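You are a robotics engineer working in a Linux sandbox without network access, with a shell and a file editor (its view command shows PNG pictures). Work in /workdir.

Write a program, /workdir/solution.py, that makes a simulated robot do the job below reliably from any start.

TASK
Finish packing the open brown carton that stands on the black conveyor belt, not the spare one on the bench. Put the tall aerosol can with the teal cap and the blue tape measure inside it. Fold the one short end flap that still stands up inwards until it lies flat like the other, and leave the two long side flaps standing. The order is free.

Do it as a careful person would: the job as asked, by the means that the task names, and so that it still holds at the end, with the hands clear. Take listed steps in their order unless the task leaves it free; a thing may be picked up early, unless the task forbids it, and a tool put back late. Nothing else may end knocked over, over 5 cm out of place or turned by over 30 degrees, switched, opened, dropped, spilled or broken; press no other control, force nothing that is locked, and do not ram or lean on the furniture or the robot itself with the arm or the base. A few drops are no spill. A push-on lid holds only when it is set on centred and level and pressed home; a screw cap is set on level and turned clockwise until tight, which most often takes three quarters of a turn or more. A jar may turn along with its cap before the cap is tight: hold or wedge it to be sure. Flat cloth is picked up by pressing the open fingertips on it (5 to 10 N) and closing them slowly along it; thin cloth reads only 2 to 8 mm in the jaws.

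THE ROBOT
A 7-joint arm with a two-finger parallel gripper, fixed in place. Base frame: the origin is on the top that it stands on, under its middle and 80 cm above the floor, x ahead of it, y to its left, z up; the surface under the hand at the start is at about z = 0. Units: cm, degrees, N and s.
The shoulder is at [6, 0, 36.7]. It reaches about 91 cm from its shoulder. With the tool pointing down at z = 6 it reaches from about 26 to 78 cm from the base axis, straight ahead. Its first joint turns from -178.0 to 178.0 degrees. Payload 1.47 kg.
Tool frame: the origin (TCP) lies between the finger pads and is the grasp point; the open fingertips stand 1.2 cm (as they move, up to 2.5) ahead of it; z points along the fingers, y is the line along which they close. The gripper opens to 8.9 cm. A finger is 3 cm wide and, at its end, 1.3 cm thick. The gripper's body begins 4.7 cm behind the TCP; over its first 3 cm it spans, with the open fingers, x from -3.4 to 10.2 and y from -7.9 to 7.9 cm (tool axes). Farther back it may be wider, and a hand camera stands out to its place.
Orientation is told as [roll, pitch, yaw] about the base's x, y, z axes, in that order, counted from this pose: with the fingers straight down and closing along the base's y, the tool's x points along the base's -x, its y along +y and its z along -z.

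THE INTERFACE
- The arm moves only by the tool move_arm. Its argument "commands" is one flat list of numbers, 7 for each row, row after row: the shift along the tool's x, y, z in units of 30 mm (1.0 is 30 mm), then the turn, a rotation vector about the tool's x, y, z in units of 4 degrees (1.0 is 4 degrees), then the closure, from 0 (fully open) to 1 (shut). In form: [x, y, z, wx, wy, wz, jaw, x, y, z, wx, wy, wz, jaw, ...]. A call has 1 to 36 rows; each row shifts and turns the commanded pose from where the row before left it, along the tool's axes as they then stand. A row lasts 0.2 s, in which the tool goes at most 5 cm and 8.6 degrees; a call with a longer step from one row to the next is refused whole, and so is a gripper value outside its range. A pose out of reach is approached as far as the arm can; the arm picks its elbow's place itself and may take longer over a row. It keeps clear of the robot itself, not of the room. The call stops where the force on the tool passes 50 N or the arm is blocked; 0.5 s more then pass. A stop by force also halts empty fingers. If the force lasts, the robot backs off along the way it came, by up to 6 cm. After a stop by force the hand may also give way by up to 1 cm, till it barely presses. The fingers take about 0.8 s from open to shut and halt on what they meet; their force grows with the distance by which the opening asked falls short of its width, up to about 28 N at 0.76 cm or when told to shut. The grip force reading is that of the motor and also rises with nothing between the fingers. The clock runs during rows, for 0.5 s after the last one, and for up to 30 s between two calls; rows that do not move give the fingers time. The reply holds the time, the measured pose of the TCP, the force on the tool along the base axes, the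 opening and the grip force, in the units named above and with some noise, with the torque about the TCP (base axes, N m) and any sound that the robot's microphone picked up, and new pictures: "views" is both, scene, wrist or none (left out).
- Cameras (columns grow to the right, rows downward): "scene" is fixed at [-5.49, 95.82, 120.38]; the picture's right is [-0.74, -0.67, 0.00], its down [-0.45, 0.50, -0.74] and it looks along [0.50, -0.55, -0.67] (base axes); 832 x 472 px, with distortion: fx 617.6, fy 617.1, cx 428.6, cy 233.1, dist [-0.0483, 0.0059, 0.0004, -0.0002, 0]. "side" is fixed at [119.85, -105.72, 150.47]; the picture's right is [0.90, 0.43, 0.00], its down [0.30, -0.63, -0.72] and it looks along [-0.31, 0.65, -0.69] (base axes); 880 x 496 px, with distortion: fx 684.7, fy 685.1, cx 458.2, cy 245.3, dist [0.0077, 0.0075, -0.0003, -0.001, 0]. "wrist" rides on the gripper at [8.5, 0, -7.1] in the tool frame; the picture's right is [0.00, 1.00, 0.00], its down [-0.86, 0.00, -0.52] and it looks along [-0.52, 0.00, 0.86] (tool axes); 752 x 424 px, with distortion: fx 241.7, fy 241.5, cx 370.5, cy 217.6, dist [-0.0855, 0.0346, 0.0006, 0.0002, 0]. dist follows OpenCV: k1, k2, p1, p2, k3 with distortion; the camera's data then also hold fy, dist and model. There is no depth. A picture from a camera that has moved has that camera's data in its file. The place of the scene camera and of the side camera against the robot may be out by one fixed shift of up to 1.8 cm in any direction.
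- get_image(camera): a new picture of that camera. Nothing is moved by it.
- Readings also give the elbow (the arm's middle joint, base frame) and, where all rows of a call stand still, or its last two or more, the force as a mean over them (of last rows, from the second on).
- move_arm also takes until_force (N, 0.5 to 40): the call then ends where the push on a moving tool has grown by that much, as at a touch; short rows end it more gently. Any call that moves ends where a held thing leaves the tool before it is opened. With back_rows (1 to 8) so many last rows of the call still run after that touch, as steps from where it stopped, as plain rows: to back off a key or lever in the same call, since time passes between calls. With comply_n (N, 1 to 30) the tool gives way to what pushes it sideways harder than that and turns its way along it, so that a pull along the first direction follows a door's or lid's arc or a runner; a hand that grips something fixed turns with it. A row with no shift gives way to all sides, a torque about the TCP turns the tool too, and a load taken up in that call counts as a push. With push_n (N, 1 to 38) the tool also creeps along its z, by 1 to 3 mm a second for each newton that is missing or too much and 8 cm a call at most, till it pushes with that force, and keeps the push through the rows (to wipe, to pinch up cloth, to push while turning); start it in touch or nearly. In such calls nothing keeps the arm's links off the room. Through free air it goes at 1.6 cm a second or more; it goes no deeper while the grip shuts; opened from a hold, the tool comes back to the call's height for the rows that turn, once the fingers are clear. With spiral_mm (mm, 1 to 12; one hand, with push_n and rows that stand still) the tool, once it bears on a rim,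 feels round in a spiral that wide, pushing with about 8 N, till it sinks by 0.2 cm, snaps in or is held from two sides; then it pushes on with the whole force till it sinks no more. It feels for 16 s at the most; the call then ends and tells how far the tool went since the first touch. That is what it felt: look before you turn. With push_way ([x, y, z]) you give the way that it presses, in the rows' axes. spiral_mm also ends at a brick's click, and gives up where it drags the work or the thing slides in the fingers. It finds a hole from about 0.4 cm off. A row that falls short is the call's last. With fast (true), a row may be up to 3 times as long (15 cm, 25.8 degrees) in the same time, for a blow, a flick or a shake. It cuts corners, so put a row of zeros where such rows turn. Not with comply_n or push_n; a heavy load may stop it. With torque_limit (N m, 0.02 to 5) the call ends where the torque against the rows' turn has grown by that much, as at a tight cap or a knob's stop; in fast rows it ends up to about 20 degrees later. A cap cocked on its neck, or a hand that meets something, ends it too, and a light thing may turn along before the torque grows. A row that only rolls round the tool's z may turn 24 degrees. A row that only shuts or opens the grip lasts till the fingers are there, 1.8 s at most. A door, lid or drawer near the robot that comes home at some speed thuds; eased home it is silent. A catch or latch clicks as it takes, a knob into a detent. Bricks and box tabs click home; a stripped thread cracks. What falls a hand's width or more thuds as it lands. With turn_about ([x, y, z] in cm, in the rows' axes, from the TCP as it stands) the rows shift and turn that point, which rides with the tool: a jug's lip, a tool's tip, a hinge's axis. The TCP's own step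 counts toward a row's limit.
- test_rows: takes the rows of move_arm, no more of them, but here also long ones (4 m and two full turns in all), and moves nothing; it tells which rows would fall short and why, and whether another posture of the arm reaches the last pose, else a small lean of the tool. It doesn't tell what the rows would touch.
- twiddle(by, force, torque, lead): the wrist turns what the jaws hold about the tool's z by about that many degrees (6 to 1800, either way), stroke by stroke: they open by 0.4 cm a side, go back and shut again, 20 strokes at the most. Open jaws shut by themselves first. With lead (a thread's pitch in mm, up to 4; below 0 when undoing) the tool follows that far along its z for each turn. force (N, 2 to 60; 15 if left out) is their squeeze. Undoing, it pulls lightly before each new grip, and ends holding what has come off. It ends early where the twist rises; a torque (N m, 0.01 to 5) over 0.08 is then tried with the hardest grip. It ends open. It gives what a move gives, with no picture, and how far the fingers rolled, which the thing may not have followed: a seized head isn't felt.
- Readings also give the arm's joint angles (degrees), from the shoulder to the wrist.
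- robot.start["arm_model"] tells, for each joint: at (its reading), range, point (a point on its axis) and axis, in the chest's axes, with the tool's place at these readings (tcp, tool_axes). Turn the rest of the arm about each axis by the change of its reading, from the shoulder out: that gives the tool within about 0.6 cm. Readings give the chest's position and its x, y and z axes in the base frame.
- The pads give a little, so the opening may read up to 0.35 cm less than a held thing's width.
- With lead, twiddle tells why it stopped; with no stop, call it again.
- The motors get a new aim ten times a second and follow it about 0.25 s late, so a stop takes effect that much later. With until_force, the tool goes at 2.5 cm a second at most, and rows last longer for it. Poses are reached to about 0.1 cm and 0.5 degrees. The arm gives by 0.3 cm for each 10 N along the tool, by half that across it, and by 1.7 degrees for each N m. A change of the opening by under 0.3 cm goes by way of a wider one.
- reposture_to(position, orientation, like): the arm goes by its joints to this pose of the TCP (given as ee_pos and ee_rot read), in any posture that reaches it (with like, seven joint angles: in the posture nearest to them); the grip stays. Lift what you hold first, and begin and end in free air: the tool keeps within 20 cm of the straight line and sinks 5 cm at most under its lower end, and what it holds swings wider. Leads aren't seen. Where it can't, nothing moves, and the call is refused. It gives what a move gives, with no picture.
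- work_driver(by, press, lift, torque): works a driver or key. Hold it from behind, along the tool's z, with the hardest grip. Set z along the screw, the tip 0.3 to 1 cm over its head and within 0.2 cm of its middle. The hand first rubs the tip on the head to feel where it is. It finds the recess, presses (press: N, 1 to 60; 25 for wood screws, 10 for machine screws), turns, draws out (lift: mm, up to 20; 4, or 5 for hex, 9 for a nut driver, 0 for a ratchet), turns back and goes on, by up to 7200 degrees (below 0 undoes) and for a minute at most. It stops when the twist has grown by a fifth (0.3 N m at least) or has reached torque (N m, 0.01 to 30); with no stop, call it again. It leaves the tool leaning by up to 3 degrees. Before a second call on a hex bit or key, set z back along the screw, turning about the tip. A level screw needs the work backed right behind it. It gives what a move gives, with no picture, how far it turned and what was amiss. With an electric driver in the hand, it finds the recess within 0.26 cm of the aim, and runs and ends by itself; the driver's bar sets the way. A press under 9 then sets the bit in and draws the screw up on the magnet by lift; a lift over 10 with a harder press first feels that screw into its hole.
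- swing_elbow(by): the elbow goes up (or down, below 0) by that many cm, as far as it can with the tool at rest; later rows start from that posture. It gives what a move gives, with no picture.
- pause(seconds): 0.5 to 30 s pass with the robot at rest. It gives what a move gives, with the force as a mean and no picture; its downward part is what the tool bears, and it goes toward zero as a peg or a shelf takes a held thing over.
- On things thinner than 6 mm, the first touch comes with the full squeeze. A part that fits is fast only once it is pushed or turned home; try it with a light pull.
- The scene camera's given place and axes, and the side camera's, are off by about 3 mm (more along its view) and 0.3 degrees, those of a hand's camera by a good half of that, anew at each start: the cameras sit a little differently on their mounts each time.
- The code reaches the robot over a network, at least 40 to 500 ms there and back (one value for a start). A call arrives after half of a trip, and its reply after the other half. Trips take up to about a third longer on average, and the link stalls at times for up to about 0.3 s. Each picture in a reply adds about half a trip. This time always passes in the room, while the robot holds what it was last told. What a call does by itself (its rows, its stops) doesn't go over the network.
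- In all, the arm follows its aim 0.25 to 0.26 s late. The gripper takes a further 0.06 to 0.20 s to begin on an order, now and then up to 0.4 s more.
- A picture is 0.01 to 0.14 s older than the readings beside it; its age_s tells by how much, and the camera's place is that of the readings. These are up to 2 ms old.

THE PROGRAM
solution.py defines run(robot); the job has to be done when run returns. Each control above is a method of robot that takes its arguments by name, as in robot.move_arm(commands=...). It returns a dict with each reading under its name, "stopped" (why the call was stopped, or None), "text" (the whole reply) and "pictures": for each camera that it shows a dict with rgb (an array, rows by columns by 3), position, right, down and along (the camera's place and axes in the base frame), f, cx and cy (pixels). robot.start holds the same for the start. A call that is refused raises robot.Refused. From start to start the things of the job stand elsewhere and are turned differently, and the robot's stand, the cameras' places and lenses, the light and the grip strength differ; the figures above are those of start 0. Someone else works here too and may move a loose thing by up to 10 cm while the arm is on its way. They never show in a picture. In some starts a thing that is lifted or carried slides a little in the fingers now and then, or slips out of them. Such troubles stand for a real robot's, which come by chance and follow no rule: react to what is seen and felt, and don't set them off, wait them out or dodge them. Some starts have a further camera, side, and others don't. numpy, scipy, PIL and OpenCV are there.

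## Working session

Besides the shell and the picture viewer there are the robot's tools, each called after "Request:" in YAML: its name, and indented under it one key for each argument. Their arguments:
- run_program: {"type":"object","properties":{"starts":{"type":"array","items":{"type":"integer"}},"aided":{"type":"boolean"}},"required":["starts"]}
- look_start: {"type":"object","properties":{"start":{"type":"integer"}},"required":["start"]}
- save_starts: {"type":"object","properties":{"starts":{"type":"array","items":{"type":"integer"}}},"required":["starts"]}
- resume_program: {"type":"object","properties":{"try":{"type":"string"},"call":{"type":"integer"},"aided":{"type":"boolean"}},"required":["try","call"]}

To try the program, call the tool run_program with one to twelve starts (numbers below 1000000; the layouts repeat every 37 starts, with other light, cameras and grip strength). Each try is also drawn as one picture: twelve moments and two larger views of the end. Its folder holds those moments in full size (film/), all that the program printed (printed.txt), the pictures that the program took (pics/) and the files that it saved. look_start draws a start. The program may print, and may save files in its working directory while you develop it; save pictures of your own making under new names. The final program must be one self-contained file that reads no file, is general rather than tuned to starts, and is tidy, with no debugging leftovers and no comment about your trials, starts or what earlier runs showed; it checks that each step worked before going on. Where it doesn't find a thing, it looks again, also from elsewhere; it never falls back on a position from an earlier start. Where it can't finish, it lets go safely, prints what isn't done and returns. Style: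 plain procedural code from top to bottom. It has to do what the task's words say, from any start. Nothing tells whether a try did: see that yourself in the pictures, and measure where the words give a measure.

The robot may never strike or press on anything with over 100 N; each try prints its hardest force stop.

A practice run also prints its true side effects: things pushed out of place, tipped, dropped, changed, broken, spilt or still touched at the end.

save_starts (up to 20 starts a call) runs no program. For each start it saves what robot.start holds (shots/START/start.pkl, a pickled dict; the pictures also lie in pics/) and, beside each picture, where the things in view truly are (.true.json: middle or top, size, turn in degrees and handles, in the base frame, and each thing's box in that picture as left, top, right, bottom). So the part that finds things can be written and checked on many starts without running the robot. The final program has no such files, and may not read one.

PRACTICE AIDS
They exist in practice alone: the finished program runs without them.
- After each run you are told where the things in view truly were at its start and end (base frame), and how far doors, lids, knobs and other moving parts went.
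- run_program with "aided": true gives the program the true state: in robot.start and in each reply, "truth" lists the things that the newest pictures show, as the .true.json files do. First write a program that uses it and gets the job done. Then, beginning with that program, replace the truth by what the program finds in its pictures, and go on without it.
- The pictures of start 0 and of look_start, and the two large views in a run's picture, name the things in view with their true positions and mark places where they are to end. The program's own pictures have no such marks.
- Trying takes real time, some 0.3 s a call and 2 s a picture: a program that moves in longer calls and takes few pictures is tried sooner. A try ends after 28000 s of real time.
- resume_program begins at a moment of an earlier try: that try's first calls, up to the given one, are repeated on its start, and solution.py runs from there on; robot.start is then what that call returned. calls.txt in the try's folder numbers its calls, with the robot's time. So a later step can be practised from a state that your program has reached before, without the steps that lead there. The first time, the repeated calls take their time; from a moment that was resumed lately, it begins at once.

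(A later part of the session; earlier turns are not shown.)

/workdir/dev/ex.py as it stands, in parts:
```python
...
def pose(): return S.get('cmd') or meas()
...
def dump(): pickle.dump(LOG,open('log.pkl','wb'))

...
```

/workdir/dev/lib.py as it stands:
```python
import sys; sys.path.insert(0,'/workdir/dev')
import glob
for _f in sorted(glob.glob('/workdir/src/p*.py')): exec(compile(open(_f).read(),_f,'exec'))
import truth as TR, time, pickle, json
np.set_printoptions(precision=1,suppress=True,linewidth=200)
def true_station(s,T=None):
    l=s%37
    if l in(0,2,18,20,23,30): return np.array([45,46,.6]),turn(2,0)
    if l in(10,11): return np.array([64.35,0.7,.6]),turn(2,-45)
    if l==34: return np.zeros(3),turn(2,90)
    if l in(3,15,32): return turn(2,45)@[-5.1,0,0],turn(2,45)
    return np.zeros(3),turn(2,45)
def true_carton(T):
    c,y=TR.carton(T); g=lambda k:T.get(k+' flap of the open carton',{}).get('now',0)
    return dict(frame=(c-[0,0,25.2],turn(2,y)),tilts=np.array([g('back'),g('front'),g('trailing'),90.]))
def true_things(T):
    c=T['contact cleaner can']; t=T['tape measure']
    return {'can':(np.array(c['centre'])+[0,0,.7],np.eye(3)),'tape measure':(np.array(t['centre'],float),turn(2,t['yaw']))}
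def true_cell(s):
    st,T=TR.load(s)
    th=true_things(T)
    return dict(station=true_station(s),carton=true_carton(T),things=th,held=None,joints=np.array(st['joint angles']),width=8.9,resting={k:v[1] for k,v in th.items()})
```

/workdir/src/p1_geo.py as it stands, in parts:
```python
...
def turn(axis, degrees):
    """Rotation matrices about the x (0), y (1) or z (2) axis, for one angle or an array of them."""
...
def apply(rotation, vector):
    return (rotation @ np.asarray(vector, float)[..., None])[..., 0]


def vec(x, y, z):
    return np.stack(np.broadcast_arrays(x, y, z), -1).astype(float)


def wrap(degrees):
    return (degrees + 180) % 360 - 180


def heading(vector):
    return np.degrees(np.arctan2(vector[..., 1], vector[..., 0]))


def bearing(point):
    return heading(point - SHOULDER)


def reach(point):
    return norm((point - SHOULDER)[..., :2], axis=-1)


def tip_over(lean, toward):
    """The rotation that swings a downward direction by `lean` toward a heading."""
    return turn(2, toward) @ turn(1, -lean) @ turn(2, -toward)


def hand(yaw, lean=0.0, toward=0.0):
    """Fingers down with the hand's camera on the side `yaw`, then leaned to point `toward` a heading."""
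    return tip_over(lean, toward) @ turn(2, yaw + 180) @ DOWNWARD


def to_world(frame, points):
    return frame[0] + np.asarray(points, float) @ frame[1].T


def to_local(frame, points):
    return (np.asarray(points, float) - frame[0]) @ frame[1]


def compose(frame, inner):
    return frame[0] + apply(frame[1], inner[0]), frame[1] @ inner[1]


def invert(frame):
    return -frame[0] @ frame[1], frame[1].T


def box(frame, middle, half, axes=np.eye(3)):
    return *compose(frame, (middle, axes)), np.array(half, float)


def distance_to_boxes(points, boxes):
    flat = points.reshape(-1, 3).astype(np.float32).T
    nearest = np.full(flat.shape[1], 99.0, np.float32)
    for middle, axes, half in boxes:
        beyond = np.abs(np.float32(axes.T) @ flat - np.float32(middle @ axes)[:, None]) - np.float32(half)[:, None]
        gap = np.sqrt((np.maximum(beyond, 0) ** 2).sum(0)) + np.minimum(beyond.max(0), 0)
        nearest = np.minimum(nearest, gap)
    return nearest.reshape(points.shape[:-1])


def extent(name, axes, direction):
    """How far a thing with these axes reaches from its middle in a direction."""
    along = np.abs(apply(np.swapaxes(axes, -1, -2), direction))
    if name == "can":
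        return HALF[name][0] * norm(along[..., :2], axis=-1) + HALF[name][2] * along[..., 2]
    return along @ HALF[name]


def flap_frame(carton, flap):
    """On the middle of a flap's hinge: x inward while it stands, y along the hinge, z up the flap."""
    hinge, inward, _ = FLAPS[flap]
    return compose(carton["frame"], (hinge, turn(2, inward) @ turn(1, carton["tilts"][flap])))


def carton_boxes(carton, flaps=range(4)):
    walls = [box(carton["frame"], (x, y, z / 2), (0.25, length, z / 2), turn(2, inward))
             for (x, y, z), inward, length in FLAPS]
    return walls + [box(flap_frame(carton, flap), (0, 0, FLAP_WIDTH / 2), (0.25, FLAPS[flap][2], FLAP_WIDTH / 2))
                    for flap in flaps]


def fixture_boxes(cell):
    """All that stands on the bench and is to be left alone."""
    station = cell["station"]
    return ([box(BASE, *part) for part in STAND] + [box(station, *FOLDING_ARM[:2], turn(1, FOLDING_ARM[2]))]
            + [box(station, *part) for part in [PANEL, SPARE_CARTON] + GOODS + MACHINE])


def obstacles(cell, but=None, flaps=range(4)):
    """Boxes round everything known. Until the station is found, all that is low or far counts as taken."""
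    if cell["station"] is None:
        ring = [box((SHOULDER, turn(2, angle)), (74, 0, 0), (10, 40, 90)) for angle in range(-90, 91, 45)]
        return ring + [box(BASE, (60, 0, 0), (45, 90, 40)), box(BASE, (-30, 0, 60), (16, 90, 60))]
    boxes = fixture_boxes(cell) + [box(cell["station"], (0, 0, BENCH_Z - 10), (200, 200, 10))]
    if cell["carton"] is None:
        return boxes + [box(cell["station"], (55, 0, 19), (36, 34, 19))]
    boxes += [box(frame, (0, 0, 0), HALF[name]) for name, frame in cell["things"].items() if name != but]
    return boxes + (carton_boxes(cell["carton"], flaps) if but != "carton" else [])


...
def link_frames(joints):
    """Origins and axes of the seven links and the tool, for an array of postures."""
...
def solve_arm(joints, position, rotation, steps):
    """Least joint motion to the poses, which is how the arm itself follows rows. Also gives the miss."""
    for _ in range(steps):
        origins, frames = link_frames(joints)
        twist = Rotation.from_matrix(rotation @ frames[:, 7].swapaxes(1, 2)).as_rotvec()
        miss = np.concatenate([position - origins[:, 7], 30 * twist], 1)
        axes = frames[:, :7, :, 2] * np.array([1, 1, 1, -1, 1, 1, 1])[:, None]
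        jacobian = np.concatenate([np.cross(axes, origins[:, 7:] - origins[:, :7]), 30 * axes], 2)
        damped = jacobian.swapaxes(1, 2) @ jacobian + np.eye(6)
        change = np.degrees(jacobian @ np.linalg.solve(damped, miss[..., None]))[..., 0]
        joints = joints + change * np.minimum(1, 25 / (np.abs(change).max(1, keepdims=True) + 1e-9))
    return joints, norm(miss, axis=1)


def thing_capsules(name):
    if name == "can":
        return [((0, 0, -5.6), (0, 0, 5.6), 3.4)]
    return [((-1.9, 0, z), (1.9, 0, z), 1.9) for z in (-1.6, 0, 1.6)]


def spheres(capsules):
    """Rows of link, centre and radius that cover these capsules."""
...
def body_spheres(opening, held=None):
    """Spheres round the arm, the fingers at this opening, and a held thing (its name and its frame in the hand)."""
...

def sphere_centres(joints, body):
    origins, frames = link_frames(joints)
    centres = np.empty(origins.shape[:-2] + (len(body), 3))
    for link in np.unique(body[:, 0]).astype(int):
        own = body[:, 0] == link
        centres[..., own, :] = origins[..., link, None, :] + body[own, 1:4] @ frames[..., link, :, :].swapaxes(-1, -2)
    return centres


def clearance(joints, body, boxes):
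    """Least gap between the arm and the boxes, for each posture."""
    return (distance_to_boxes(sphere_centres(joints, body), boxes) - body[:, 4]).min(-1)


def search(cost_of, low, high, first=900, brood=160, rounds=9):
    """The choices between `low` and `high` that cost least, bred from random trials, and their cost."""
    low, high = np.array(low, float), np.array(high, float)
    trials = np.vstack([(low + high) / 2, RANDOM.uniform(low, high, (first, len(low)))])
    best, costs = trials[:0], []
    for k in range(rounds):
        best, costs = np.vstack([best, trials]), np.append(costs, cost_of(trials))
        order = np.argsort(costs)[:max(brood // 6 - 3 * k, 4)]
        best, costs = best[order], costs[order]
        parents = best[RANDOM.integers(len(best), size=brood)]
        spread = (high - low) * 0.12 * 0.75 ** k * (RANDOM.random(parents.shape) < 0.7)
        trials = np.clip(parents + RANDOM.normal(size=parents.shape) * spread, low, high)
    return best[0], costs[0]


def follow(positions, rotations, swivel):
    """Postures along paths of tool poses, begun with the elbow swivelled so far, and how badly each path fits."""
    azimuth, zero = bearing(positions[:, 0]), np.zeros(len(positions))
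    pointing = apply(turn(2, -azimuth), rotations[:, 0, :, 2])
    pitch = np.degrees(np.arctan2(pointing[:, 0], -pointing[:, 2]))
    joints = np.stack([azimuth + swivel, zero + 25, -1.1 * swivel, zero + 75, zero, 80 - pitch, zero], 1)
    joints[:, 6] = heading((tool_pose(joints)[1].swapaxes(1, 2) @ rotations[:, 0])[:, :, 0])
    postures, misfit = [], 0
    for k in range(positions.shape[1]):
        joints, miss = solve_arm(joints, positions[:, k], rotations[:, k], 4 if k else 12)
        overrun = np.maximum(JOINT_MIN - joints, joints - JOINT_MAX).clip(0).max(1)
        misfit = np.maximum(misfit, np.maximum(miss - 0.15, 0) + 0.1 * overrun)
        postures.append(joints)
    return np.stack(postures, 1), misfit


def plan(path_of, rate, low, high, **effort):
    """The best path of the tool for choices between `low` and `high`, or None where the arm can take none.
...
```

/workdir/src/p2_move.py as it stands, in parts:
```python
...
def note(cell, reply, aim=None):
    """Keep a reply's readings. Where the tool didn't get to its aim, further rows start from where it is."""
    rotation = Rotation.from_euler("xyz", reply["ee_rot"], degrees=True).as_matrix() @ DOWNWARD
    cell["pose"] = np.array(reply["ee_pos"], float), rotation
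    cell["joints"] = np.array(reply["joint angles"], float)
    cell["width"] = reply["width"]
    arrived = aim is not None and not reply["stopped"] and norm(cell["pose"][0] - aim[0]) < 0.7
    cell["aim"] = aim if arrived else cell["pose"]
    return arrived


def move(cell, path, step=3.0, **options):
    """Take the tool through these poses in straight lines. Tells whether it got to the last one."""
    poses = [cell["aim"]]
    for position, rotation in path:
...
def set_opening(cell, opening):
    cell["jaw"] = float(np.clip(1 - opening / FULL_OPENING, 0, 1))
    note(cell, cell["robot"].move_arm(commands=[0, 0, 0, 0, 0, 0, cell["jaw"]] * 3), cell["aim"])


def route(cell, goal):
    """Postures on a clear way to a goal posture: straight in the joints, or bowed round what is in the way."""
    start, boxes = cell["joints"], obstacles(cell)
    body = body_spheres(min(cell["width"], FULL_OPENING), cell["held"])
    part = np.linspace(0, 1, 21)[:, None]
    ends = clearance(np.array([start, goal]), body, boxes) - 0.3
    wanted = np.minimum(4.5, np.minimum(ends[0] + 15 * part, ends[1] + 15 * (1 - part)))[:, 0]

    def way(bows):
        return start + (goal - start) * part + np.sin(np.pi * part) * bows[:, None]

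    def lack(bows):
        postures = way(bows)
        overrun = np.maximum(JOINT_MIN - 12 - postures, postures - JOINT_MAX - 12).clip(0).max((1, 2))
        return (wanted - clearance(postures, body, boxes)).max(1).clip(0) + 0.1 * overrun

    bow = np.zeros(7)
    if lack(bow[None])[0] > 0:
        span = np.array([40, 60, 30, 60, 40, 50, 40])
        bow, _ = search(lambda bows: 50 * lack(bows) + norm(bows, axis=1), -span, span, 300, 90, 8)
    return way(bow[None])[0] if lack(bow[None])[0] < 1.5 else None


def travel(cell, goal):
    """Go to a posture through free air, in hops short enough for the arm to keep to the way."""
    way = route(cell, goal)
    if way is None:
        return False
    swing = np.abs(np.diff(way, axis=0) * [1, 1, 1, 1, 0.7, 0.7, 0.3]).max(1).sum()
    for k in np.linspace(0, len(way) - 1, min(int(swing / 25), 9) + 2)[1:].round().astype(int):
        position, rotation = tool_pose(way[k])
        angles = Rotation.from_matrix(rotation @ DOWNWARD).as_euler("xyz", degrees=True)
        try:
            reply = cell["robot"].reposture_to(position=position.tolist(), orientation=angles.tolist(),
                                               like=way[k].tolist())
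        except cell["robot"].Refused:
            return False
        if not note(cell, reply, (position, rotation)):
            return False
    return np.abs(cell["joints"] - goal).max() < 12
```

```bash
cd /workdir; python - <<'E'
import re
s=open('src/p1_geo.py').read()
s=s.replace('[box(cell["station"], (0, 0, BENCH_Z - 10), (200, 200, 10))]','[box(cell["station"], (0, 0, BENCH_Z - 13), (200, 200, 10))]')
open('src/p1_geo.py','w').write(s)
s=open('src/p2_move.py').read()
s=s.replace('''    """Keep a reply's readings. Where the tool didn't get to its aim, further rows start from where it is."""''','''    """Keep a reply's readings. Tells whether the tool got to its aim, still holding what it held."""''')
s=s.replace('''    cell["aim"] = aim if arrived else cell["pose"]
    return arrived
''','''    cell["aim"] = aim if arrived else cell["pose"]
    if cell["held"] and cell["width"] < 2:
        print(f"The {cell['held'][0]} slipped out of the fingers.")
        cell["held"] = None
        return False
    return arrived
''')
s=s.replace('''    return np.abs(cell["joints"] - goal).max() < 12
''','''    return np.abs(cell["joints"] - goal).max() < 12


def aim_camera(cell, target, eye):
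    """Point the hand's camera at a target from as near to `eye` as the arm gets."""
    boxes, body = obstacles(cell), body_spheres(FULL_OPENING, cell["held"])
    sight = target - eye
    slant, distance = np.degrees(np.arctan2(norm(sight[:2]), -sight[2])), norm(sight)

    def path_of(spin, swing, tilt, away, offset):
        facing = tip_over(slant + tilt, heading(sight) + swing) @ hand(bearing(eye) + spin)
        rotation = facing @ turn(1, offset)
        return target - facing[..., 2] * away[..., None] - apply(rotation, CAMERA_IN_HAND), rotation

    def rate(postures, *choices):
        position, rotation = path_of(*choices)
        astray = norm(position + apply(rotation, CAMERA_IN_HAND) - eye, axis=1)
        effort = (np.abs(postures[:, 0] - cell["joints"]) * [1, 1, 1, 1, 1, 1, 0.5]).sum(1)
        return 0.3 * astray + 0.006 * effort, 4.5 - clearance(postures, body, boxes)[:, 0]

    for _ in range(3):
        way = plan(path_of, rate, [-180, -90, -30, 0.7 * distance, 12], [180, 90, 45, 1.7 * distance, 36], first=500)
        if way and travel(cell, way["postures"][0]):
            return True
    return False
''')
open('src/p2_move.py','w').write(s)
E
cat > src/p4_work.py <<'E'


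# ---------------------------------------------------------------- picking and placing

def stands_on_end(name, axes):
    return name == "can" and abs(axes[2, 2]) > 0.7


def held_width(held):
    return 2 * extent(held[0], held[1][1], [0, 1, 0])


def plan_grasp(cell, name):
    """A way down onto a thing that stands or lies there. The hand leans only where it has to."""
    middle, axes = frame = cell["things"][name]
    sides = heading(axes[:, max(k for k in range(3) if abs(axes[2, k]) < 0.7)])
    boxes, rise = obstacles(cell, but=name), np.linspace(0, 1, 5)
    body = body_spheres(FULL_OPENING)
    load = spheres([(0, *to_world(frame, [a, b]), radius) for a, b, radius in thing_capsules(name)])
    tall = extent(name, axes, UP)
    lowest = 0.2 if name == "can" else max(tall - 1.8, 2.6 - tall)

    def grip(spin, lean):
        yaw = bearing(middle) + spin
        if not stands_on_end(name, axes):
            yaw = sides + 90 * np.round((yaw - sides) / 90)
        rotation = hand(yaw, lean, yaw)
        under_palm = (extent(name, axes, rotation[..., 2]) - 4.1) / -rotation[..., 2, 2]
        return middle + vec(0, 0, np.maximum(under_palm, lowest)), rotation

    def shifts(drift):
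        return apply(turn(2, bearing(middle)), vec(-drift * rise ** 3, 0, 16 * rise))

    def path_of(spin, lean, drift):
        position, rotation = grip(spin, lean)
        return position + shifts(drift), rotation

    def rate(postures, spin, lean, drift):
        width = 2 * extent(name, axes, grip(spin, lean)[1][..., 1])
        lifted = load[:, 1:4] + shifts(drift[:, None])[:, 2:, None]
        gap = np.minimum(clearance(postures, body, boxes).min(1), distance_to_boxes(lifted, boxes).min((1, 2)))
        cost = 0.06 * np.abs(lean) + 0.03 * drift + 0.6 * width + 0.002 * np.abs(spin) - 0.6 * np.minimum(gap, 3)
        return cost, np.maximum(-1 - gap, width - 7.5)

    return plan(path_of, rate, [-180, -50, 0], [180, 50, 10])


def plan_setting(cell, held, frame, area, height, cost_of_spot):
    """A way down from a height that sets a held thing within an area (two corners) of a frame, as low as the arm gets."""
    name, in_hand = held
    boxes, body = obstacles(cell, but=name), body_spheres(min(held_width(held) + 1.5, FULL_OPENING), held)
    resting = cell["things"][name][1]
    camera_side = heading((resting @ in_hand[1].T)[:, 0])
    rise = np.linspace(0, 1, 8) ** 1.3

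    def path_of(x, y, fall, spin, lean, toward, entry):
        spot = to_world(frame, vec(x, y, fall))
        azimuth = bearing(spot)
        axes = turn(2, azimuth + spin - camera_side) @ resting
        axes = tip_over(entry * rise ** 2, azimuth) @ tip_over(lean, azimuth + toward) @ axes
        middle = spot + vec(0, 0, extent(name, axes, UP) + rise * (height - fall))
        return compose((middle, axes), invert(in_hand))

    def rate(postures, x, y, fall, spin, lean, toward, entry):
        gap = clearance(postures, body, boxes).min(1)
        return fall + cost_of_spot(x, y) + 0.04 * np.abs(lean) + 0.01 * entry - 1.5 * np.minimum(gap, 1.8), 0.9 - gap

    most = 5 if stands_on_end(name, resting) else 25
    return plan(path_of, rate, [*area[0], 0, -165, -most, -90, 0], [*area[1], 0.7 * height, 165, most, 90, height],
                first=1500, rounds=11)


def plan_packing(cell, held):
    """The tape measure goes to one side of the opening, to leave room for the can."""
    floor = compose(cell["carton"]["frame"], ((-5.7, 0, CARTON_FLOOR), np.eye(3)))
    aside = 0.3 if held[0] == "tape measure" else 0.0
    return plan_setting(cell, held, floor, [(-9.5, -9.5), (9.5, 9.5)], 40.5,
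                        lambda x, y: -aside * np.minimum(np.hypot(x, y), 6))


def plan_parking(cell, held):
    """A place on the free strip of the bench where a thing can be gripped anew from straight above."""
    bench = compose(cell["station"], ((0, FREE_STRIP_Y, BENCH_Z), np.eye(3)))
    return plan_setting(cell, held, bench, [(-25, -2), (55, 2)], 16,
                        lambda x, y: 0.2 * np.abs(reach(to_world(bench, vec(x, y, 0))) - 63))


def pick(cell, name):
    """Take a thing up, after a last look from right above it. Tells whether it is in the hand."""
    set_opening(cell, FULL_OPENING)
    for _ in range(4):
        expected, grasp = cell["things"][name], plan_grasp(cell, name)
        if grasp is None or not travel(cell, grasp["postures"][-1]) or not check_thing(cell, name):
            return False
        seen = cell["things"][name]
        twist = Rotation.from_matrix(seen[1] @ expected[1].T).magnitude()
        if norm(seen[0] - expected[0]) < 1.2 and twist < 0.2:
            break
    else:
        return False
    path = [compose(seen, compose(invert(expected), pose)) for pose in grasp["path"]]
    held = name, compose(invert(path[0]), seen)
    if move(cell, path[::-1], until_force=6):
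        set_opening(cell, 0)
        if abs(cell["width"] - held_width(held)) < 0.8:
            cell["held"] = held
        else:
            set_opening(cell, FULL_OPENING)
    move(cell, [pose for pose in path if pose[0][2] > cell["pose"][0][2]], step=2)
    return cell["held"] is not None


def set_down(cell, way):
    """From the top of a planned way: lower the held thing till it bears, let go and come back up."""
    name, in_hand = held = cell["held"]
    path = way["path"]
    bottom, axes = path[0]
    above = [pose for pose in path[::-1] if pose[0][2] > bottom[2] + 3] + [(bottom + 2.5 * UP, axes)]
    if move(cell, above, until_force=6):
        move(cell, [(bottom - 1.2 * UP * (way["choices"][2] < 1.2), axes)], step=0.25, until_force=2)
    landed = cell["held"] is not None and cell["pose"][0][2] < bottom[2] + 4
    if landed:
        cell["things"][name] = compose(cell["pose"], in_hand)
        cell["held"] = None
        set_opening(cell, held_width(held) + 1.5)
    move(cell, [pose for pose in path if pose[0][2] > cell["pose"][0][2] + 1], step=2)
    return landed


def put_in(cell):
    """Carry the held thing over the carton, see that the carton is still there, and set it down inside."""
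    for _ in range(4):
        way, expected = plan_packing(cell, cell["held"]), cell["carton"]["frame"]
        if way and travel(cell, way["postures"][-1]) and check_carton(cell):
            seen = cell["carton"]["frame"]
            if displacement(expected, seen) < 0.7 and set_down(cell, way):
                return True
        if not cell["held"]:
            break
    return False


def park(cell):
    """Set the held thing down on the bench."""
    way = plan_parking(cell, cell["held"])
    return way is not None and travel(cell, way["postures"][-1]) and set_down(cell, way)


def pack(cell, name):
    """Get one thing into the carton; where it is missed or lost on the way, look for it and start anew."""
    for _ in range(8):
        if cell["held"] and not park(cell):
            continue
        if not find_thing(cell, name):
            continue
        if is_inside(cell, name):
            return True
        if pick(cell, name):
            leaning = cell["pose"][1][2, 2] > -np.cos(np.radians(10))
            if leaning and reach(cell["things"][name][0]) > 68:
                park(cell)
            else:
                put_in(cell)
    return False


# ---------------------------------------------------------------- sliding the carton and folding its flap

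def displacement(frame, other):
    """How far the carton's corners are apart between two of its frames, at the most."""
    corners = CORNERS * [18, 12, 0]
    return norm(to_world(frame, corners) - to_world(other, corners), axis=1).max()


def plan_sliding(cell, flap, goal=None):
    """A way to pinch a standing flap and slide the carton to a goal frame; with no goal, well within reach."""
    carton, station = cell["carton"], cell["station"]
    origin, axes = carton["frame"]
    hinge, fixtures = flap_frame(carton, flap), fixture_boxes(cell)
    own = carton_boxes(carton)
    body, part = body_spheres(3.5), np.array([0, 0, 0.2, 0.4, 0.6, 0.8, 1, 1])
    outline = np.array([(x, y, 3) for x in np.linspace(-18, 18, 7) for y in (-12, 0, 12)])
    room = min(distance_to_boxes(to_world(carton["frame"], outline), fixtures).min() - 0.3, 2.5)

    def frames(x, y, spin):
        return origin + vec(x * part, y * part, 0), turn(2, spin * part) @ axes

    def path_of(along, bite, side, lean, x, y, spin):
        rotation = hand(np.where(side < 0, -90, 90), lean, 90)
        position = vec(0, along, FLAP_WIDTH - bite) - 8 * rotation[..., 2] * np.array([1, 0, 0, 0, 0, 0, 0, 1])[:, None]
        return compose(frames(x, y, spin), compose(invert(carton["frame"]), compose(hinge, (position, rotation))))

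    def rate(postures, along, bite, side, lean, x, y, spin):
        places, turns = frames(x[:, None], y[:, None], spin[:, None])
        centres = sphere_centres(postures, body)
        riding = to_world(carton["frame"], (centres - places[..., None, :]) @ turns)
        gap = np.minimum(distance_to_boxes(centres, fixtures) - 2, distance_to_boxes(riding, own)) - body[:, 4]
        swept = distance_to_boxes(places[..., None, :] + outline @ turns.swapaxes(-1, -2), fixtures).min((1, 2))
        arm_of_grip = to_world(hinge, vec(0, along, 0)) - origin
        lever = np.abs(np.cross(arm_of_grip, vec(x, y, 0))[:, 2]) / (np.hypot(x, y) + 0.1)
        cost, shortfall = 0.1 * lever + 0.02 * np.abs(lean) - 0.5 * bite, 0.7 - gap.min((1, 2))
        if goal is None:
            on_belt = np.abs(to_local(station, places[:, -1]) - BELT[0])[:, :2] - BELT[1][:2] + 7
            cost += 0.6 * (reach(places[:, -1] - 3 * turns[:, -1, :, 0]) - 49).clip(0)
            cost += 0.03 * np.hypot(x, y) + 0.06 * np.abs(spin)
            shortfall = np.maximum(shortfall, np.maximum(room - swept, on_belt.max(1)))
        return cost, shortfall

    length = FLAPS[flap][2] - 2
    low, high = [-60, -60, -25], [60, 60, 25]
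    if goal is not None:
        low = high = [*(goal[0] - origin)[:2], wrap(heading(goal[1][:, 0]) - heading(axes[:, 0]))]
    way = plan(path_of, rate, [-length, 1.2, -1, -65, *low], [length, 3.2, 1, 65, *high], first=2000, rounds=12)
    if way:
        way["goal"] = tuple(part[-1] for part in frames(*way["choices"][4:]))
    return way


def best_sliding(cell, goal=None, flaps=(0, 1, END_FLAP)):
    ways = [plan_sliding(cell, flap, goal) for flap in flaps if abs(cell["carton"]["tilts"][flap]) < 25]
    return min(filter(None, ways), key=lambda way: way["cost"], default=None)


def slide_carton(cell, goal=None):
    """Slide the carton by one of its flaps, then see where it has got to."""
    way, expected = best_sliding(cell, goal), cell["carton"]["frame"]
    set_opening(cell, 4.5)
    if way is None or not travel(cell, way["postures"][0]) or not check_carton(cell):
        return False
    if displacement(expected, cell["carton"]["frame"]) > 1.2:
        return False
    path = way["path"]
    if move(cell, path[:2], until_force=5):
        set_opening(cell, 0)
        if 0.15 < cell["width"] < 1:
            grip = compose(invert(cell["aim"]), cell["carton"]["frame"])
            move(cell, path[2:-1], step=0.6, until_force=15)
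            cell["carton"]["frame"] = compose(cell["aim"], grip)
        set_opening(cell, 3.5)
    position, rotation = cell["aim"]
    move(cell, [(position - 8 * rotation[:, 2], rotation)], step=1.5)
    return find_carton(cell)


def plan_fold(cell):
    """A way for the shut fingertips to come down behind the end flap and lay it over, round its hinge."""
    carton = cell["carton"]
    hinge = compose(carton["frame"], (FLAPS[END_FLAP][0], np.eye(3)))
    boxes, body = obstacles(cell, flaps=(0, 1, 3)), body_spheres(0)
    standing = carton_boxes(carton, [END_FLAP])[-1:]
    first = carton["tilts"][END_FLAP] - 26
    angles = np.radians(np.r_[first, np.linspace(first, 90, 8), 90])
    lift = np.r_[8, np.zeros(8), 17]

    def path_of(along, radius, spin, lean, toward, back):
        azimuth = bearing(hinge[0])
        rotation = hand(azimuth + spin, lean, azimuth + toward)
        tip = to_world(hinge, vec(radius * np.sin(angles), along, radius * np.cos(angles) + lift))
        tip = tip - back[..., None] * lift[:, None] * (turn(2, azimuth) @ [1, 0, 0])
        under = 0.25 + 1.5 * np.abs(rotation[..., 2, 0]) + 1.3 * np.abs(rotation[..., 2, 1])
        return tip - 2.4 * rotation[..., 2] + vec(0, 0, under * np.sin(angles).clip(0)), rotation

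    def rate(postures, along, radius, spin, lean, toward, back):
        gap = np.minimum(clearance(postures, body, boxes).min(1), clearance(postures[:, :2], body, standing).min(1) + 0.5)
        return 0.04 * np.abs(lean) + 0.05 * np.abs(along) + 0.3 * np.abs(radius - 8.5) - np.minimum(gap, 3), 1 - gap

    return plan(path_of, rate, [-8, 7, -165, -50, -90, 0], [8, 9.8, 165, 50, 90, 0.6])


def fold(cell):
    """Lay the end flap flat and press it a little farther, as card springs back."""
    way, expected = plan_fold(cell), cell["carton"]["frame"]
    set_opening(cell, 0)
    if way is None or not travel(cell, way["postures"][0]) or not check_carton(cell):
        return False
    if displacement(expected, cell["carton"]["frame"]) > 1.5:
        return False
    path = way["path"]
    flat, axes = path[-2]
    if move(cell, path[:-2], until_force=8):
        move(cell, [(flat + UP, axes)], until_force=8)
        move(cell, [(flat - 0.8 * UP, axes)], step=0.25, until_force=2.5)
        cell["carton"]["tilts"][END_FLAP] = 90
    move(cell, [(cell["aim"][0] + 3 * UP, axes), path[-1]], step=2)
    set_opening(cell, FULL_OPENING)
    return find_carton(cell)


def can_pack_here(cell):
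    """Whether both things can be set right down on the carton's floor where it stands."""
    trial = dict(cell, things={})
    for name, half in HALF.items():
        trial["things"][name] = BASE
        held = name, compose(invert((vec(0, 0, max(half[2] - 4.1, 1.5)), DOWNWARD)), BASE)
        way = plan_packing(trial, held)
        if way is None or way["choices"][2] > 1:
            return False
        trial["things"][name] = compose(way["path"][0], held[1])
    return True
E
cat > src/p5_run.py <<'E'


# ---------------------------------------------------------------- the job

def is_folded(cell):
    return cell["carton"]["tilts"][END_FLAP] > 80


def fold_flap(cell):
    for _ in range(4):
        if is_folded(cell):
            break
        fold(cell)


def run(robot):
    cell = {"robot": robot, "jaw": 0.0, "held": None, "station": None, "carton": None, "things": {}}
    note(cell, robot.start)
    survey(cell)
    home = cell["carton"]["frame"]
    for _ in range(3):
        if can_pack_here(cell):
            break
        slide_carton(cell)
    packed = [pack(cell, name) for name in HALF]
    if displacement(home, cell["carton"]["frame"]) < 2 or best_sliding(cell, home, flaps=(0, 1)):
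        fold_flap(cell)
    for _ in range(4):
        if displacement(home, cell["carton"]["frame"]) < 2:
            break
        slide_carton(cell, home)
    fold_flap(cell)
    print(packed, is_folded(cell), displacement(home, cell["carton"]["frame"]))
E
cat > dev/aided.py <<'E'
# perception from the truth, taking the pictures that the real perception would take
import os
SHOTS=[]
def tr(cell,tag):
    r=cell['robot']; T=cell.setdefault('T',{}); new={}
    pics={}
    for c in ('wrist','scene','side'):
        if c not in cell['robot'].start['pictures']: continue
        x=r.get_image(camera=c); pics[c]=x['pictures'][c]
        new.update({t['name']:t for t in x['truth']}) if isinstance(x.get('truth'),list) else None
    T.update(new)
    SHOTS.append(dict(tag=tag,pics=pics,T=dict(T),new=list(new),joints=cell['joints'],width=cell['width'],held=cell['held']))
    return T
def tcarton(cell,T):
    c=true_carton(T); old=cell['carton']
    if 'open carton' in T:
        pass
    cell['carton']=c
    print('   carton',to_local(cell['station'],c['frame'][0]),'%.1f'%heading(c['frame'][1][:,0]),c['tilts'],'moved %.1f'%displacement(old['frame'],c['frame']) if old else '')
def tthing(cell,T,name):
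    t=T['contact cleaner can' if name=='can' else name]
    if name=='can':
        if t['tilt']<30: f=(np.array(t['centre'])+[0,0,.7],np.eye(3))
        else:
            l=np.array(T['lid'].get('centre') or T['lid']['top'])-t['centre']; f=(np.array(t['centre'])+.7*l/norm(l),turn(2,heading(l))@turn(1,90))
    else:
        f=(np.array(t['centre'],float),turn(2,t['yaw'])@(turn(0,90) if t['tilt']>45 and t['foot_top_z'][1]-t['foot_top_z'][0]<4.5 else np.eye(3)))
    old=cell['things'].get(name); cell['things'][name]=f
    print('   ',name,t['centre'],t['yaw'],t['tilt'],'moved %.1f'%norm(old[0]-f[0]) if old else '')
def survey(cell):
    s=int(os.getcwd().split('start')[-1].split('_')[0])
    for a in (-45,45):
        aim_camera(cell,SHOULDER*[1,1,0]+turn(2,a)@[65,0,0],SHOULDER*[1,1,0]+turn(2,a*.8)@[38,0,70]); T=tr(cell,'scan')
    cell['station']=true_station(s); tcarton(cell,T); find_carton(cell)
    for n in HALF: tthing(cell,T,n)
def find_carton(cell):
    m=cell['carton']['frame'][0]+25*UP; a=bearing(m)
    for side in(-1,1):
        aim_camera(cell,m,m+turn(2,a)@[-18,side*20,45]); T=tr(cell,'carton')
    tcarton(cell,T); return True
def check_carton(cell):
    T=tr(cell,'check carton'); tcarton(cell,T)
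    if cell['held']:
        n=cell['held'][0]; t=T['contact cleaner can' if n=='can' else n]; print('    in hand',to_local(cell['pose'],t['centre']),t['tilt'],'expected',cell['held'][1][0],cell['width'])
    return True
def is_inside(cell,name):
    p=to_local(cell['carton']['frame'],cell['things'][name][0]); return abs(p[0])<17.5 and abs(p[1])<11.5 and p[2]<20
def find_thing(cell,name):
    set_opening(cell,FULL_OPENING)
    m=cell['things'][name][0]
    if is_inside(cell,name): m=to_world(cell['carton']['frame'],(-5.7,0,1)); aim_camera(cell,m,m+[0,0,56])
    else: aim_camera(cell,m,m+turn(2,bearing(m))@[-16,0,36])
    tthing(cell,tr(cell,'find '+name),name); return True
def check_thing(cell,name):
    tthing(cell,tr(cell,'check '+name),name); return True
E
cat > dev/trace.py <<'E'
# prints what the main steps do
def _wrap(name):
    f=globals()[name]
    def g(*a,**k):
        t=time.time(); r=f(*a,**k); cell=a[0]
        s=r if not isinstance(r,dict) else ('cost %.1f'%r['cost'],r['choices'])
        if name not in('move','travel','aim_camera') or not r:
            print(name,[x for x in a[1:] if isinstance(x,(str,int))],'->',s,'%.1fs'%(time.time()-t),flush=True)
        return r
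    globals()[name]=g
for _n in 'move travel aim_camera plan_grasp plan_packing plan_parking pick set_down put_in park pack plan_sliding slide_carton plan_fold fold can_pack_here'.split(): _wrap(_n)
_note=note
def note(cell,reply,aim=None):
    r=_note(cell,reply,aim); tx=reply['text']
    if reply['stopped'] or (aim is not None and not r) or 'heard' in tx or norm(reply['wrist_force'])>7:
        print('   ! t',reply['clock'],reply['stopped'],'at',reply['ee_pos'],'aim',aim and aim[0],'F',reply['wrist_force'],'w',reply['width'],[l for l in tx.split('\n') if 'heard' in l])
    return r
_run=run
def run(robot):
    class R:
        def __getattr__(s,n):
            f=getattr(robot,n)
            if n!='reposture_to': return f
            def g(**k):
                try: return f(**k)
                except robot.Refused as e: print('   ! refused',e); raise
            return g
    try: _run(R())
    finally:
        if 'SHOTS' in globals():
            for s in SHOTS:
                for p in s['pics'].values(): p['rgb']=cv2.imencode('.png',p['rgb'])[1]
            pickle.dump(SHOTS,open('shots.pkl','wb'))
E
cat > solution.py <<'E'
exec(open('/workdir/dev/lib.py').read())
exec(compile(open('/workdir/dev/aided.py').read(),'aided.py','exec'))
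exec(compile(open('/workdir/dev/trace.py').read(),'trace.py','exec'))
E
cat > /tmp/a.py <<'E'
import sys; sys.path.insert(0,'/workdir/dev')
from lib import *
for s in [0,2,10,11,12,18,20,23,25,30,33]:
    cell=true_cell(s); t=time.time(); out=[s]
    f=plan_fold(cell); print(s,'fold',f and f['choices'])
    for fl in range(3):
        w=plan_sliding(cell,fl); print('  ',fl,w and ('%.1f'%w['cost'],w['choices'],to_local(cell['station'],w['goal'][0]),round(reach(w['goal'][0]))))
    w=best_sliding(cell)
    if w: cell['carton']['frame']=w['goal']; print('   packable',can_pack_here(cell),'fold',plan_fold(cell) is not None,'%.1f'%(time.time()-t),flush=True)
E
python /tmp/a.py
```

```text
0 fold [ 0.4  8.9 40.9 26.2 19.1  0.3]
   0 ('3.6', array([ -3. ,   1.4,   0.4,  34.2, -39.2,  -2.3,  -0.4]), array([-2.6, -4.5,  0. ]), 55)
   1 None
   2 ('3.8', array([  6.1,   2.8,  -0.9, -20.7, -40.6,  -3.1,  14.5]), array([-4. , -5.3,  0. ]), 54)
   packable True fold True 45.6
2 fold None
   0 ('3.2', array([ 12.9,   2.2,   0. ,  -9. , -31.5,  -6.1,  21.8]), array([ -3.4, -10.5,   0. ]), 50)
   1 None
   2 None
   packable True fold True 48.1
10 fold [ -0.    9.3 -18.8  11.4 -18.6   0.4]
   0 ('1.7', array([ -9.8,   2. ,   0.8,  24.2, -26.3,  16.8,  -2.4]), array([-0.5, -9.5,  0. ]), 52)
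   1 ('1.2', array([ 12.9,   3.2,  -0.5,  -7.1, -26.7,  14.7,  -8.5]), array([  0.7, -11.3,   0. ]), 51)
   2 ('0.6', array([ -6.4,   2.9,   0.7,   3.5, -26.5,  14.8,  -0.1]), array([  0.7, -11.2,   0. ]), 52)
   packable True fold True 42.0
11 fold [  -0.     8.8 -149.5   16.2   11.5    0.4]
   0 ('1.5', array([-14. ,   2.2,   0.8,  15.9, -31.4,   7.5,  16.1]), array([-4., -6.,  0.]), 51)
   1 ('3.5', array([ 13.4,   1.6,  -0.6, -34.4, -30.6,   8.1,   7.7]), array([-3.8, -5. ,  0. ]), 52)
   2 ('2.1', array([  2.6,   1.8,  -0.9, -25.5, -30.9,   8.1,   9.2]), array([-4. , -5.2,  0. ]), 52)
   packable True fold True 46.2
12 fold [-3.4  9.8 -6.  24.9 -8.5  0.3]
   0 ('-0.4', array([ 10.3,   2.7,   0.3,   1.4,   1.6, -14.1,  -0.1]), array([50.4, -7. ,  0. ]), 46)
   1 ('-0.6', array([-10.2,   3. ,   0.7,  -3.8, -13.6,  -3.4,  -4.1]), array([47.1, 11.4,  0. ]), 46)
   2 None
   packable True fold True 50.7
18 fold [ -0.8   9.4 -62.6  13.7 -18.1   0.4]
   0 None
   1 ('0.9', array([ 12.2,   3.1,  -0.1,  -3.6, -30.8,  -6.9,  15.9]), array([ -2. , -11.2,   0. ]), 51)
   2 ('1.0', array([ -9.1,   1.2,   0.2,   4. , -31.4,  -6.5,   7.6]), array([ -2.6, -10.9,   0. ]), 51)
   packable True fold True 37.2
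20 fold [-0.1  9.   1.7 21.4  8.8  0.5]
   0 ('2.8', array([ -6.9,   1.9,   0.6,  29.1, -26.4, -22.4,  -9.3]), array([ -1.1, -10.8,   0. ]), 52)
   1 ('4.2', array([ 10.1,   1.7,   0.6, -28.5, -29.3, -16.6,  14.2]), array([-4., -5.,  0.]), 54)
   2 None
   packable True fold True 33.5
23 fold [  2.9   9.1 -22.5  34.7 -20.8   0.3]
   0 None
   1 None
   2 ('5.4', array([ -3.1,   2.2,   0.1,  27.1, -28.6,  -9. ,  24.8]), array([  2.1, -10.1,   0. ]), 55)
   packable True fold True 49.2
25 fold [  -1.6    8.6 -127.4    8.6  -33.9    0.5]
   0 None
   1 ('-1.1', array([-4.1,  3.2, -0.9, -0.2, -8. , -9.1,  0. ]), array([51.2,  2.4,  0. ]), 47)
   2 ('0.6', array([ -1.2,   3.2,  -1. ,   6.1,  -4.3, -11.3,   2.6]), array([52.2, -1.7,  0. ]), 48)
   packable True fold True 36.1
30 fold [  0.1   8.5 -61.2  36.9 -27.3   0.3]
   0 None
   1 ('2.1', array([ 13.3,   1.4,   0.7, -22. , -45.9,  -2. ,   2.5]), array([-4. , -9.8,  0. ]), 50)
   2 ('2.2', array([ -6.2,   1.8,   0.9,  28. , -44.8,  -2.6,  18.4]), array([ -2.9, -10.4,   0. ]), 51)
   packable True fold True 36.5
33 fold None
   0 ('-0.7', array([ 14.9,   3. ,  -0.6,   0.3,  -2.5, -10.9,   0. ]), array([49.5, -9.7,  0. ]), 46)
   1 ('-0.6', array([ -7.9,   2.9,   0.9,  -0.1, -15.8,   1.1,   0.5]), array([48.6,  8.2,  0. ]), 46)
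   2 None
   packable True fold True 35.8
```

```bash
cd /workdir; cat > /tmp/a.py <<'E'
import sys; sys.path.insert(0,'/workdir/dev')
from lib import *
import cProfile,pstats
cell=true_cell(0); print(len(body_spheres(4)))
cProfile.run('plan_sliding(cell,0)','/tmp/prof'); pstats.Stats('/tmp/prof').sort_stats('tottime').print_stats(12)
E
python /tmp/a.py | head -30; nproc; top -bn1 | head -12
```

```text
104
Mon Dec 21 10:40:37 2026    /tmp/prof

         181364 function calls in 6.078 seconds

   Ordered by: internal time
   List reduced from 172 to 12 due to restriction <12>

   ncalls  tottime  percall  cumtime  percall filename:lineno(function)
       13    1.735    0.133    1.967    0.151 /workdir/src/p1_geo.py:184(sphere_centres)
       40    1.345    0.034    1.603    0.040 /workdir/src/p1_geo.py:71(distance_to_boxes)
       13    0.579    0.045    4.563    0.351 /workdir/src/p4_work.py:193(rate)
      104    0.460    0.004    1.443    0.014 /workdir/src/p1_geo.py:142(solve_arm)
       27    0.396    0.015    0.396    0.015 /workdir/src/p1_geo.py:51(to_world)
      546    0.368    0.001    0.822    0.002 /workdir/src/p1_geo.py:123(link_frames)
     3660    0.259    0.000    0.259    0.000 {method 'reduce' of 'numpy.ufunc' objects}
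     7751    0.172    0.000    0.189    0.000 /workdir/src/p1_geo.py:5(turn)


2
top - 10:40:37 up  1:08,  0 users,  load average: 1.16, 1.28, 0.90
Tasks: 72 total, 1 running, 71 sleep, 0 d-sleep, 0 stopped, 0 zombie
%Cpu(s):  0.0 us,  0.0 sy,  0.0 ni, 95.3 id,  2.3 wa,  0.0 hi,  2.3 si,  0.0 st 
MiB Mem :   3987.2 total,   3537.6 free,    352.2 used,    314.8 buff/cache     
MiB Swap:      0.0 total,      0.0 free,      0.0 used.   3635.1 avail Mem 

  PID USER      PR  NI    VIRT    RES    SHR S  %CPU  %MEM     TIME+ COMMAND
    1 root      10 -10   61740  11036   9164 S   0.0   0.3   0:09.90 process_a+
    2 root      20   0       0      0      0 S   0.0   0.0   0:00.00 kthreadd
    3 root      20   0       0      0      0 S   0.0   0.0   0:00.00 pool_work+
    4 root       0 -20       0      0      0 I   0.0   0.0   0:00.00 kworker/R+
    5 root       0 -20       0      0      0 I   0.0   0.0   0:00.00 kworker/R+
```

```bash
cd /workdir; python - <<'E'
s=open('src/p1_geo.py').read()
a=s.index('def distance_to_boxes'); b=s.index('def extent')
s=s[:a]+'''def distance_to_boxes(points, boxes):
    """From each point to the nearest box; below 0 inside one."""
    flat = np.ones((4, points[..., 0].size), np.float32)
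    flat[:3] = np.moveaxis(points, -1, 0).reshape(3, -1)
    nearest = np.full(flat.shape[1], 99.0, np.float32)
    for middle, axes, half in boxes:
        beyond = np.abs(np.float32(np.c_[axes.T, -middle @ axes]) @ flat)
        beyond -= np.float32(half)[:, None]
        near = np.flatnonzero(beyond.max(0) < np.minimum(nearest, 8))
        beyond = beyond[:, near]
        nearest[near] = np.minimum(nearest[near], norm(beyond.clip(0), axis=0) + beyond.max(0).clip(None, 0))
    return nearest.reshape(points.shape[:-1])


'''+s[b:]
s=s.replace('np.minimum(nearest, 8))','nearest)').replace('np.full(flat.shape[1], 99.0, np.float32)','np.full(flat.shape[1], 10, np.float32)').replace('"""From each point to the nearest box; below 0 inside one."""','"""From each point to the nearest box: 10 at the most, and below 0 inside one."""')
a=s.index('def sphere_centres'); b=s.index('def clearance')
s=s[:a]+'''def sphere_centres(joints, body):
    origins, frames = link_frames(joints)
    weights = np.zeros((8, 4, len(body)), np.float32)
    weights[body[:, 0].astype(int), :, np.arange(len(body))] = np.c_[body[:, 1:4], np.ones(len(body))]
    links = np.moveaxis(np.concatenate([frames, origins[..., None]], -1), -2, 0).astype(np.float32)
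    centres = links.reshape(-1, 32) @ weights.reshape(32, -1)
    return np.moveaxis(centres.reshape(links.shape[:-2] + (len(body),)), 0, -1)


'''+s[b:]
s=s.replace('''        twist = Rotation.from_matrix(rotation @ frames[:, 7].swapaxes(1, 2)).as_rotvec()
''','''        error = rotation @ frames[:, 7].swapaxes(1, 2)
        twist = (error - error.swapaxes(1, 2))[:, [2, 0, 1], [1, 2, 0]]
        twist /= np.sqrt(np.maximum(1 + np.trace(error, axis1=1, axis2=2), 1e-6))[:, None]
''')
s=s.replace('4 if k else 12','3 if k else 9')
a=s.index('def search'); b=s.index('def follow')
s=s[:a]+'''def search(cost_of, low, high, broods=5, rounds=12, size=120):
    """The choices between `low` and `high` that cost least, bred from some broods of random trials, and their cost."""
    low, high = np.array(low, float), np.array(high, float)
    best = RANDOM.uniform(low, high, (broods * size, len(low)))
    best[0] = (low + high) / 2
    costs = np.concatenate([cost_of(trials) for trials in np.split(best, broods)])
    for part in np.linspace(0, 1, rounds):
        order = np.argsort(costs)[:int(size * (0.25 - 0.19 * part))]
        best, costs = best[order], costs[order]
        parent, one, other = best[(len(best) * RANDOM.random((3, size)) ** [[1.6], [1], [1]]).astype(int)]
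        scale = 0.12 * 0.1 ** part * 0.2 ** RANDOM.random((size, 1))
        change = (one - other) * RANDOM.random((size, 1)) ** 2 + RANDOM.normal(size=parent.shape) * scale * (high - low)
        trials = np.clip(parent + change, low, high)
        best, costs = np.vstack([best, trials]), np.append(costs, cost_of(trials))
    return best[costs.argmin()], costs.min()


'''+s[b:]
open('src/p1_geo.py','w').write(s)
s=open('src/p2_move.py').read()
s=s.replace('-span, span, 300, 90, 8)','-span, span, 3, 8, 80)').replace(', first=500)',', rounds=8)')
open('src/p2_move.py','w').write(s)
s=open('src/p4_work.py').read()
s=s.replace('first=1500, rounds=11','broods=12, rounds=18').replace('first=2000, rounds=12','broods=12, rounds=20')
s=s.replace('''        riding = to_world(carton["frame"], (centres - places[..., None, :]) @ turns)
''','''        riding = (centres - places[..., None, :]) @ turns
''').replace('own = carton_boxes(carton)','own = carton_boxes(dict(carton, frame=BASE))')
open('src/p4_work.py','w').write(s)
E
python /tmp/a.py | head -24
cat > /tmp/b.py <<'E'
import sys; sys.path.insert(0,'/workdir/dev')
from lib import *
def many(f,n=5):
    t=time.time(); r=[f() for _ in range(n)]; return [round(float(x['cost']),1) if x else None for x in r],'%.1fs'%((time.time()-t)/n)
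for s,fl in[(0,0),(23,2),(20,0),(30,1)]:
    cell=true_cell(s); print(s,'slide',many(lambda:plan_sliding(cell,fl)),flush=True)
for s in(9,33,7,25):
    cell=true_cell(s)
    for name in HALF:
        f=cell['things'][name]; g=plan_grasp(cell,name); held=(name,compose(invert(g['path'][0]),f))
        print(s,name,many(lambda:plan_packing(cell,held)),flush=True); p=plan_packing(cell,held); cell['things'][name]=compose(p['path'][0],held[1])
E
python /tmp/b.py
```

```text
104
Mon Dec 21 10:41:15 2026    /tmp/prof

         334058 function calls in 2.702 seconds

   Ordered by: internal time
   List reduced from 167 to 12 due to restriction <12>

   ncalls  tottime  percall  cumtime  percall filename:lineno(function)
      100    0.495    0.005    0.953    0.010 /workdir/src/p1_geo.py:71(distance_to_boxes)
     1056    0.402    0.000    0.803    0.001 /workdir/src/p1_geo.py:127(link_frames)
     4513    0.306    0.000    0.306    0.000 {method 'reduce' of 'numpy.ufunc' objects}
      264    0.293    0.001    1.303    0.005 /workdir/src/p1_geo.py:146(solve_arm)
    15031    0.245    0.000    0.269    0.000 /workdir/src/p1_geo.py:5(turn)
       33    0.146    0.004    1.280    0.039 /workdir/src/p4_work.py:193(rate)
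      934    0.046    0.000    0.046    0.000 {method 'nonzero' of 'numpy.ndarray' objects}
       33    0.036    0.001    0.151    0.005 /workdir/src/p1_geo.py:190(sphere_centres)


0 slide ([3.0, 3.1, 2.9, 3.7, 3.5], '1.9s')
23 slide ([3.5, 3.7, 6.1, 3.4, 5.9], '2.1s')
20 slide ([4.7, 2.7, 2.5, 2.7, 4.3], '1.9s')
30 slide ([1.8, 2.0, 2.0, 1.7, 1.8], '2.3s')
9 tape measure ([-4.1, -4.4, -4.1, -4.2, -4.4], '1.7s')
9 can ([-2.6, -2.4, -2.5, -2.7, -2.6], '1.8s')
33 tape measure ([-3.9, -3.9, -3.8, -3.3, -3.6], '2.0s')
33 can ([1.1, -1.7, -1.4, 6.2, 5.5], '1.6s')
7 tape measure ([-3.8, -4.0, -3.9, -3.8, -3.8], '1.9s')
7 can ([-2.3, -2.4, -2.5, -2.5, -2.2], '1.7s')
25 tape measure ([-0.5, -1.7, -0.8, -0.3, -1.1], '2.2s')
25 can ([-2.4, -2.5, -2.4, -2.3, -2.4], '2.3s')
```

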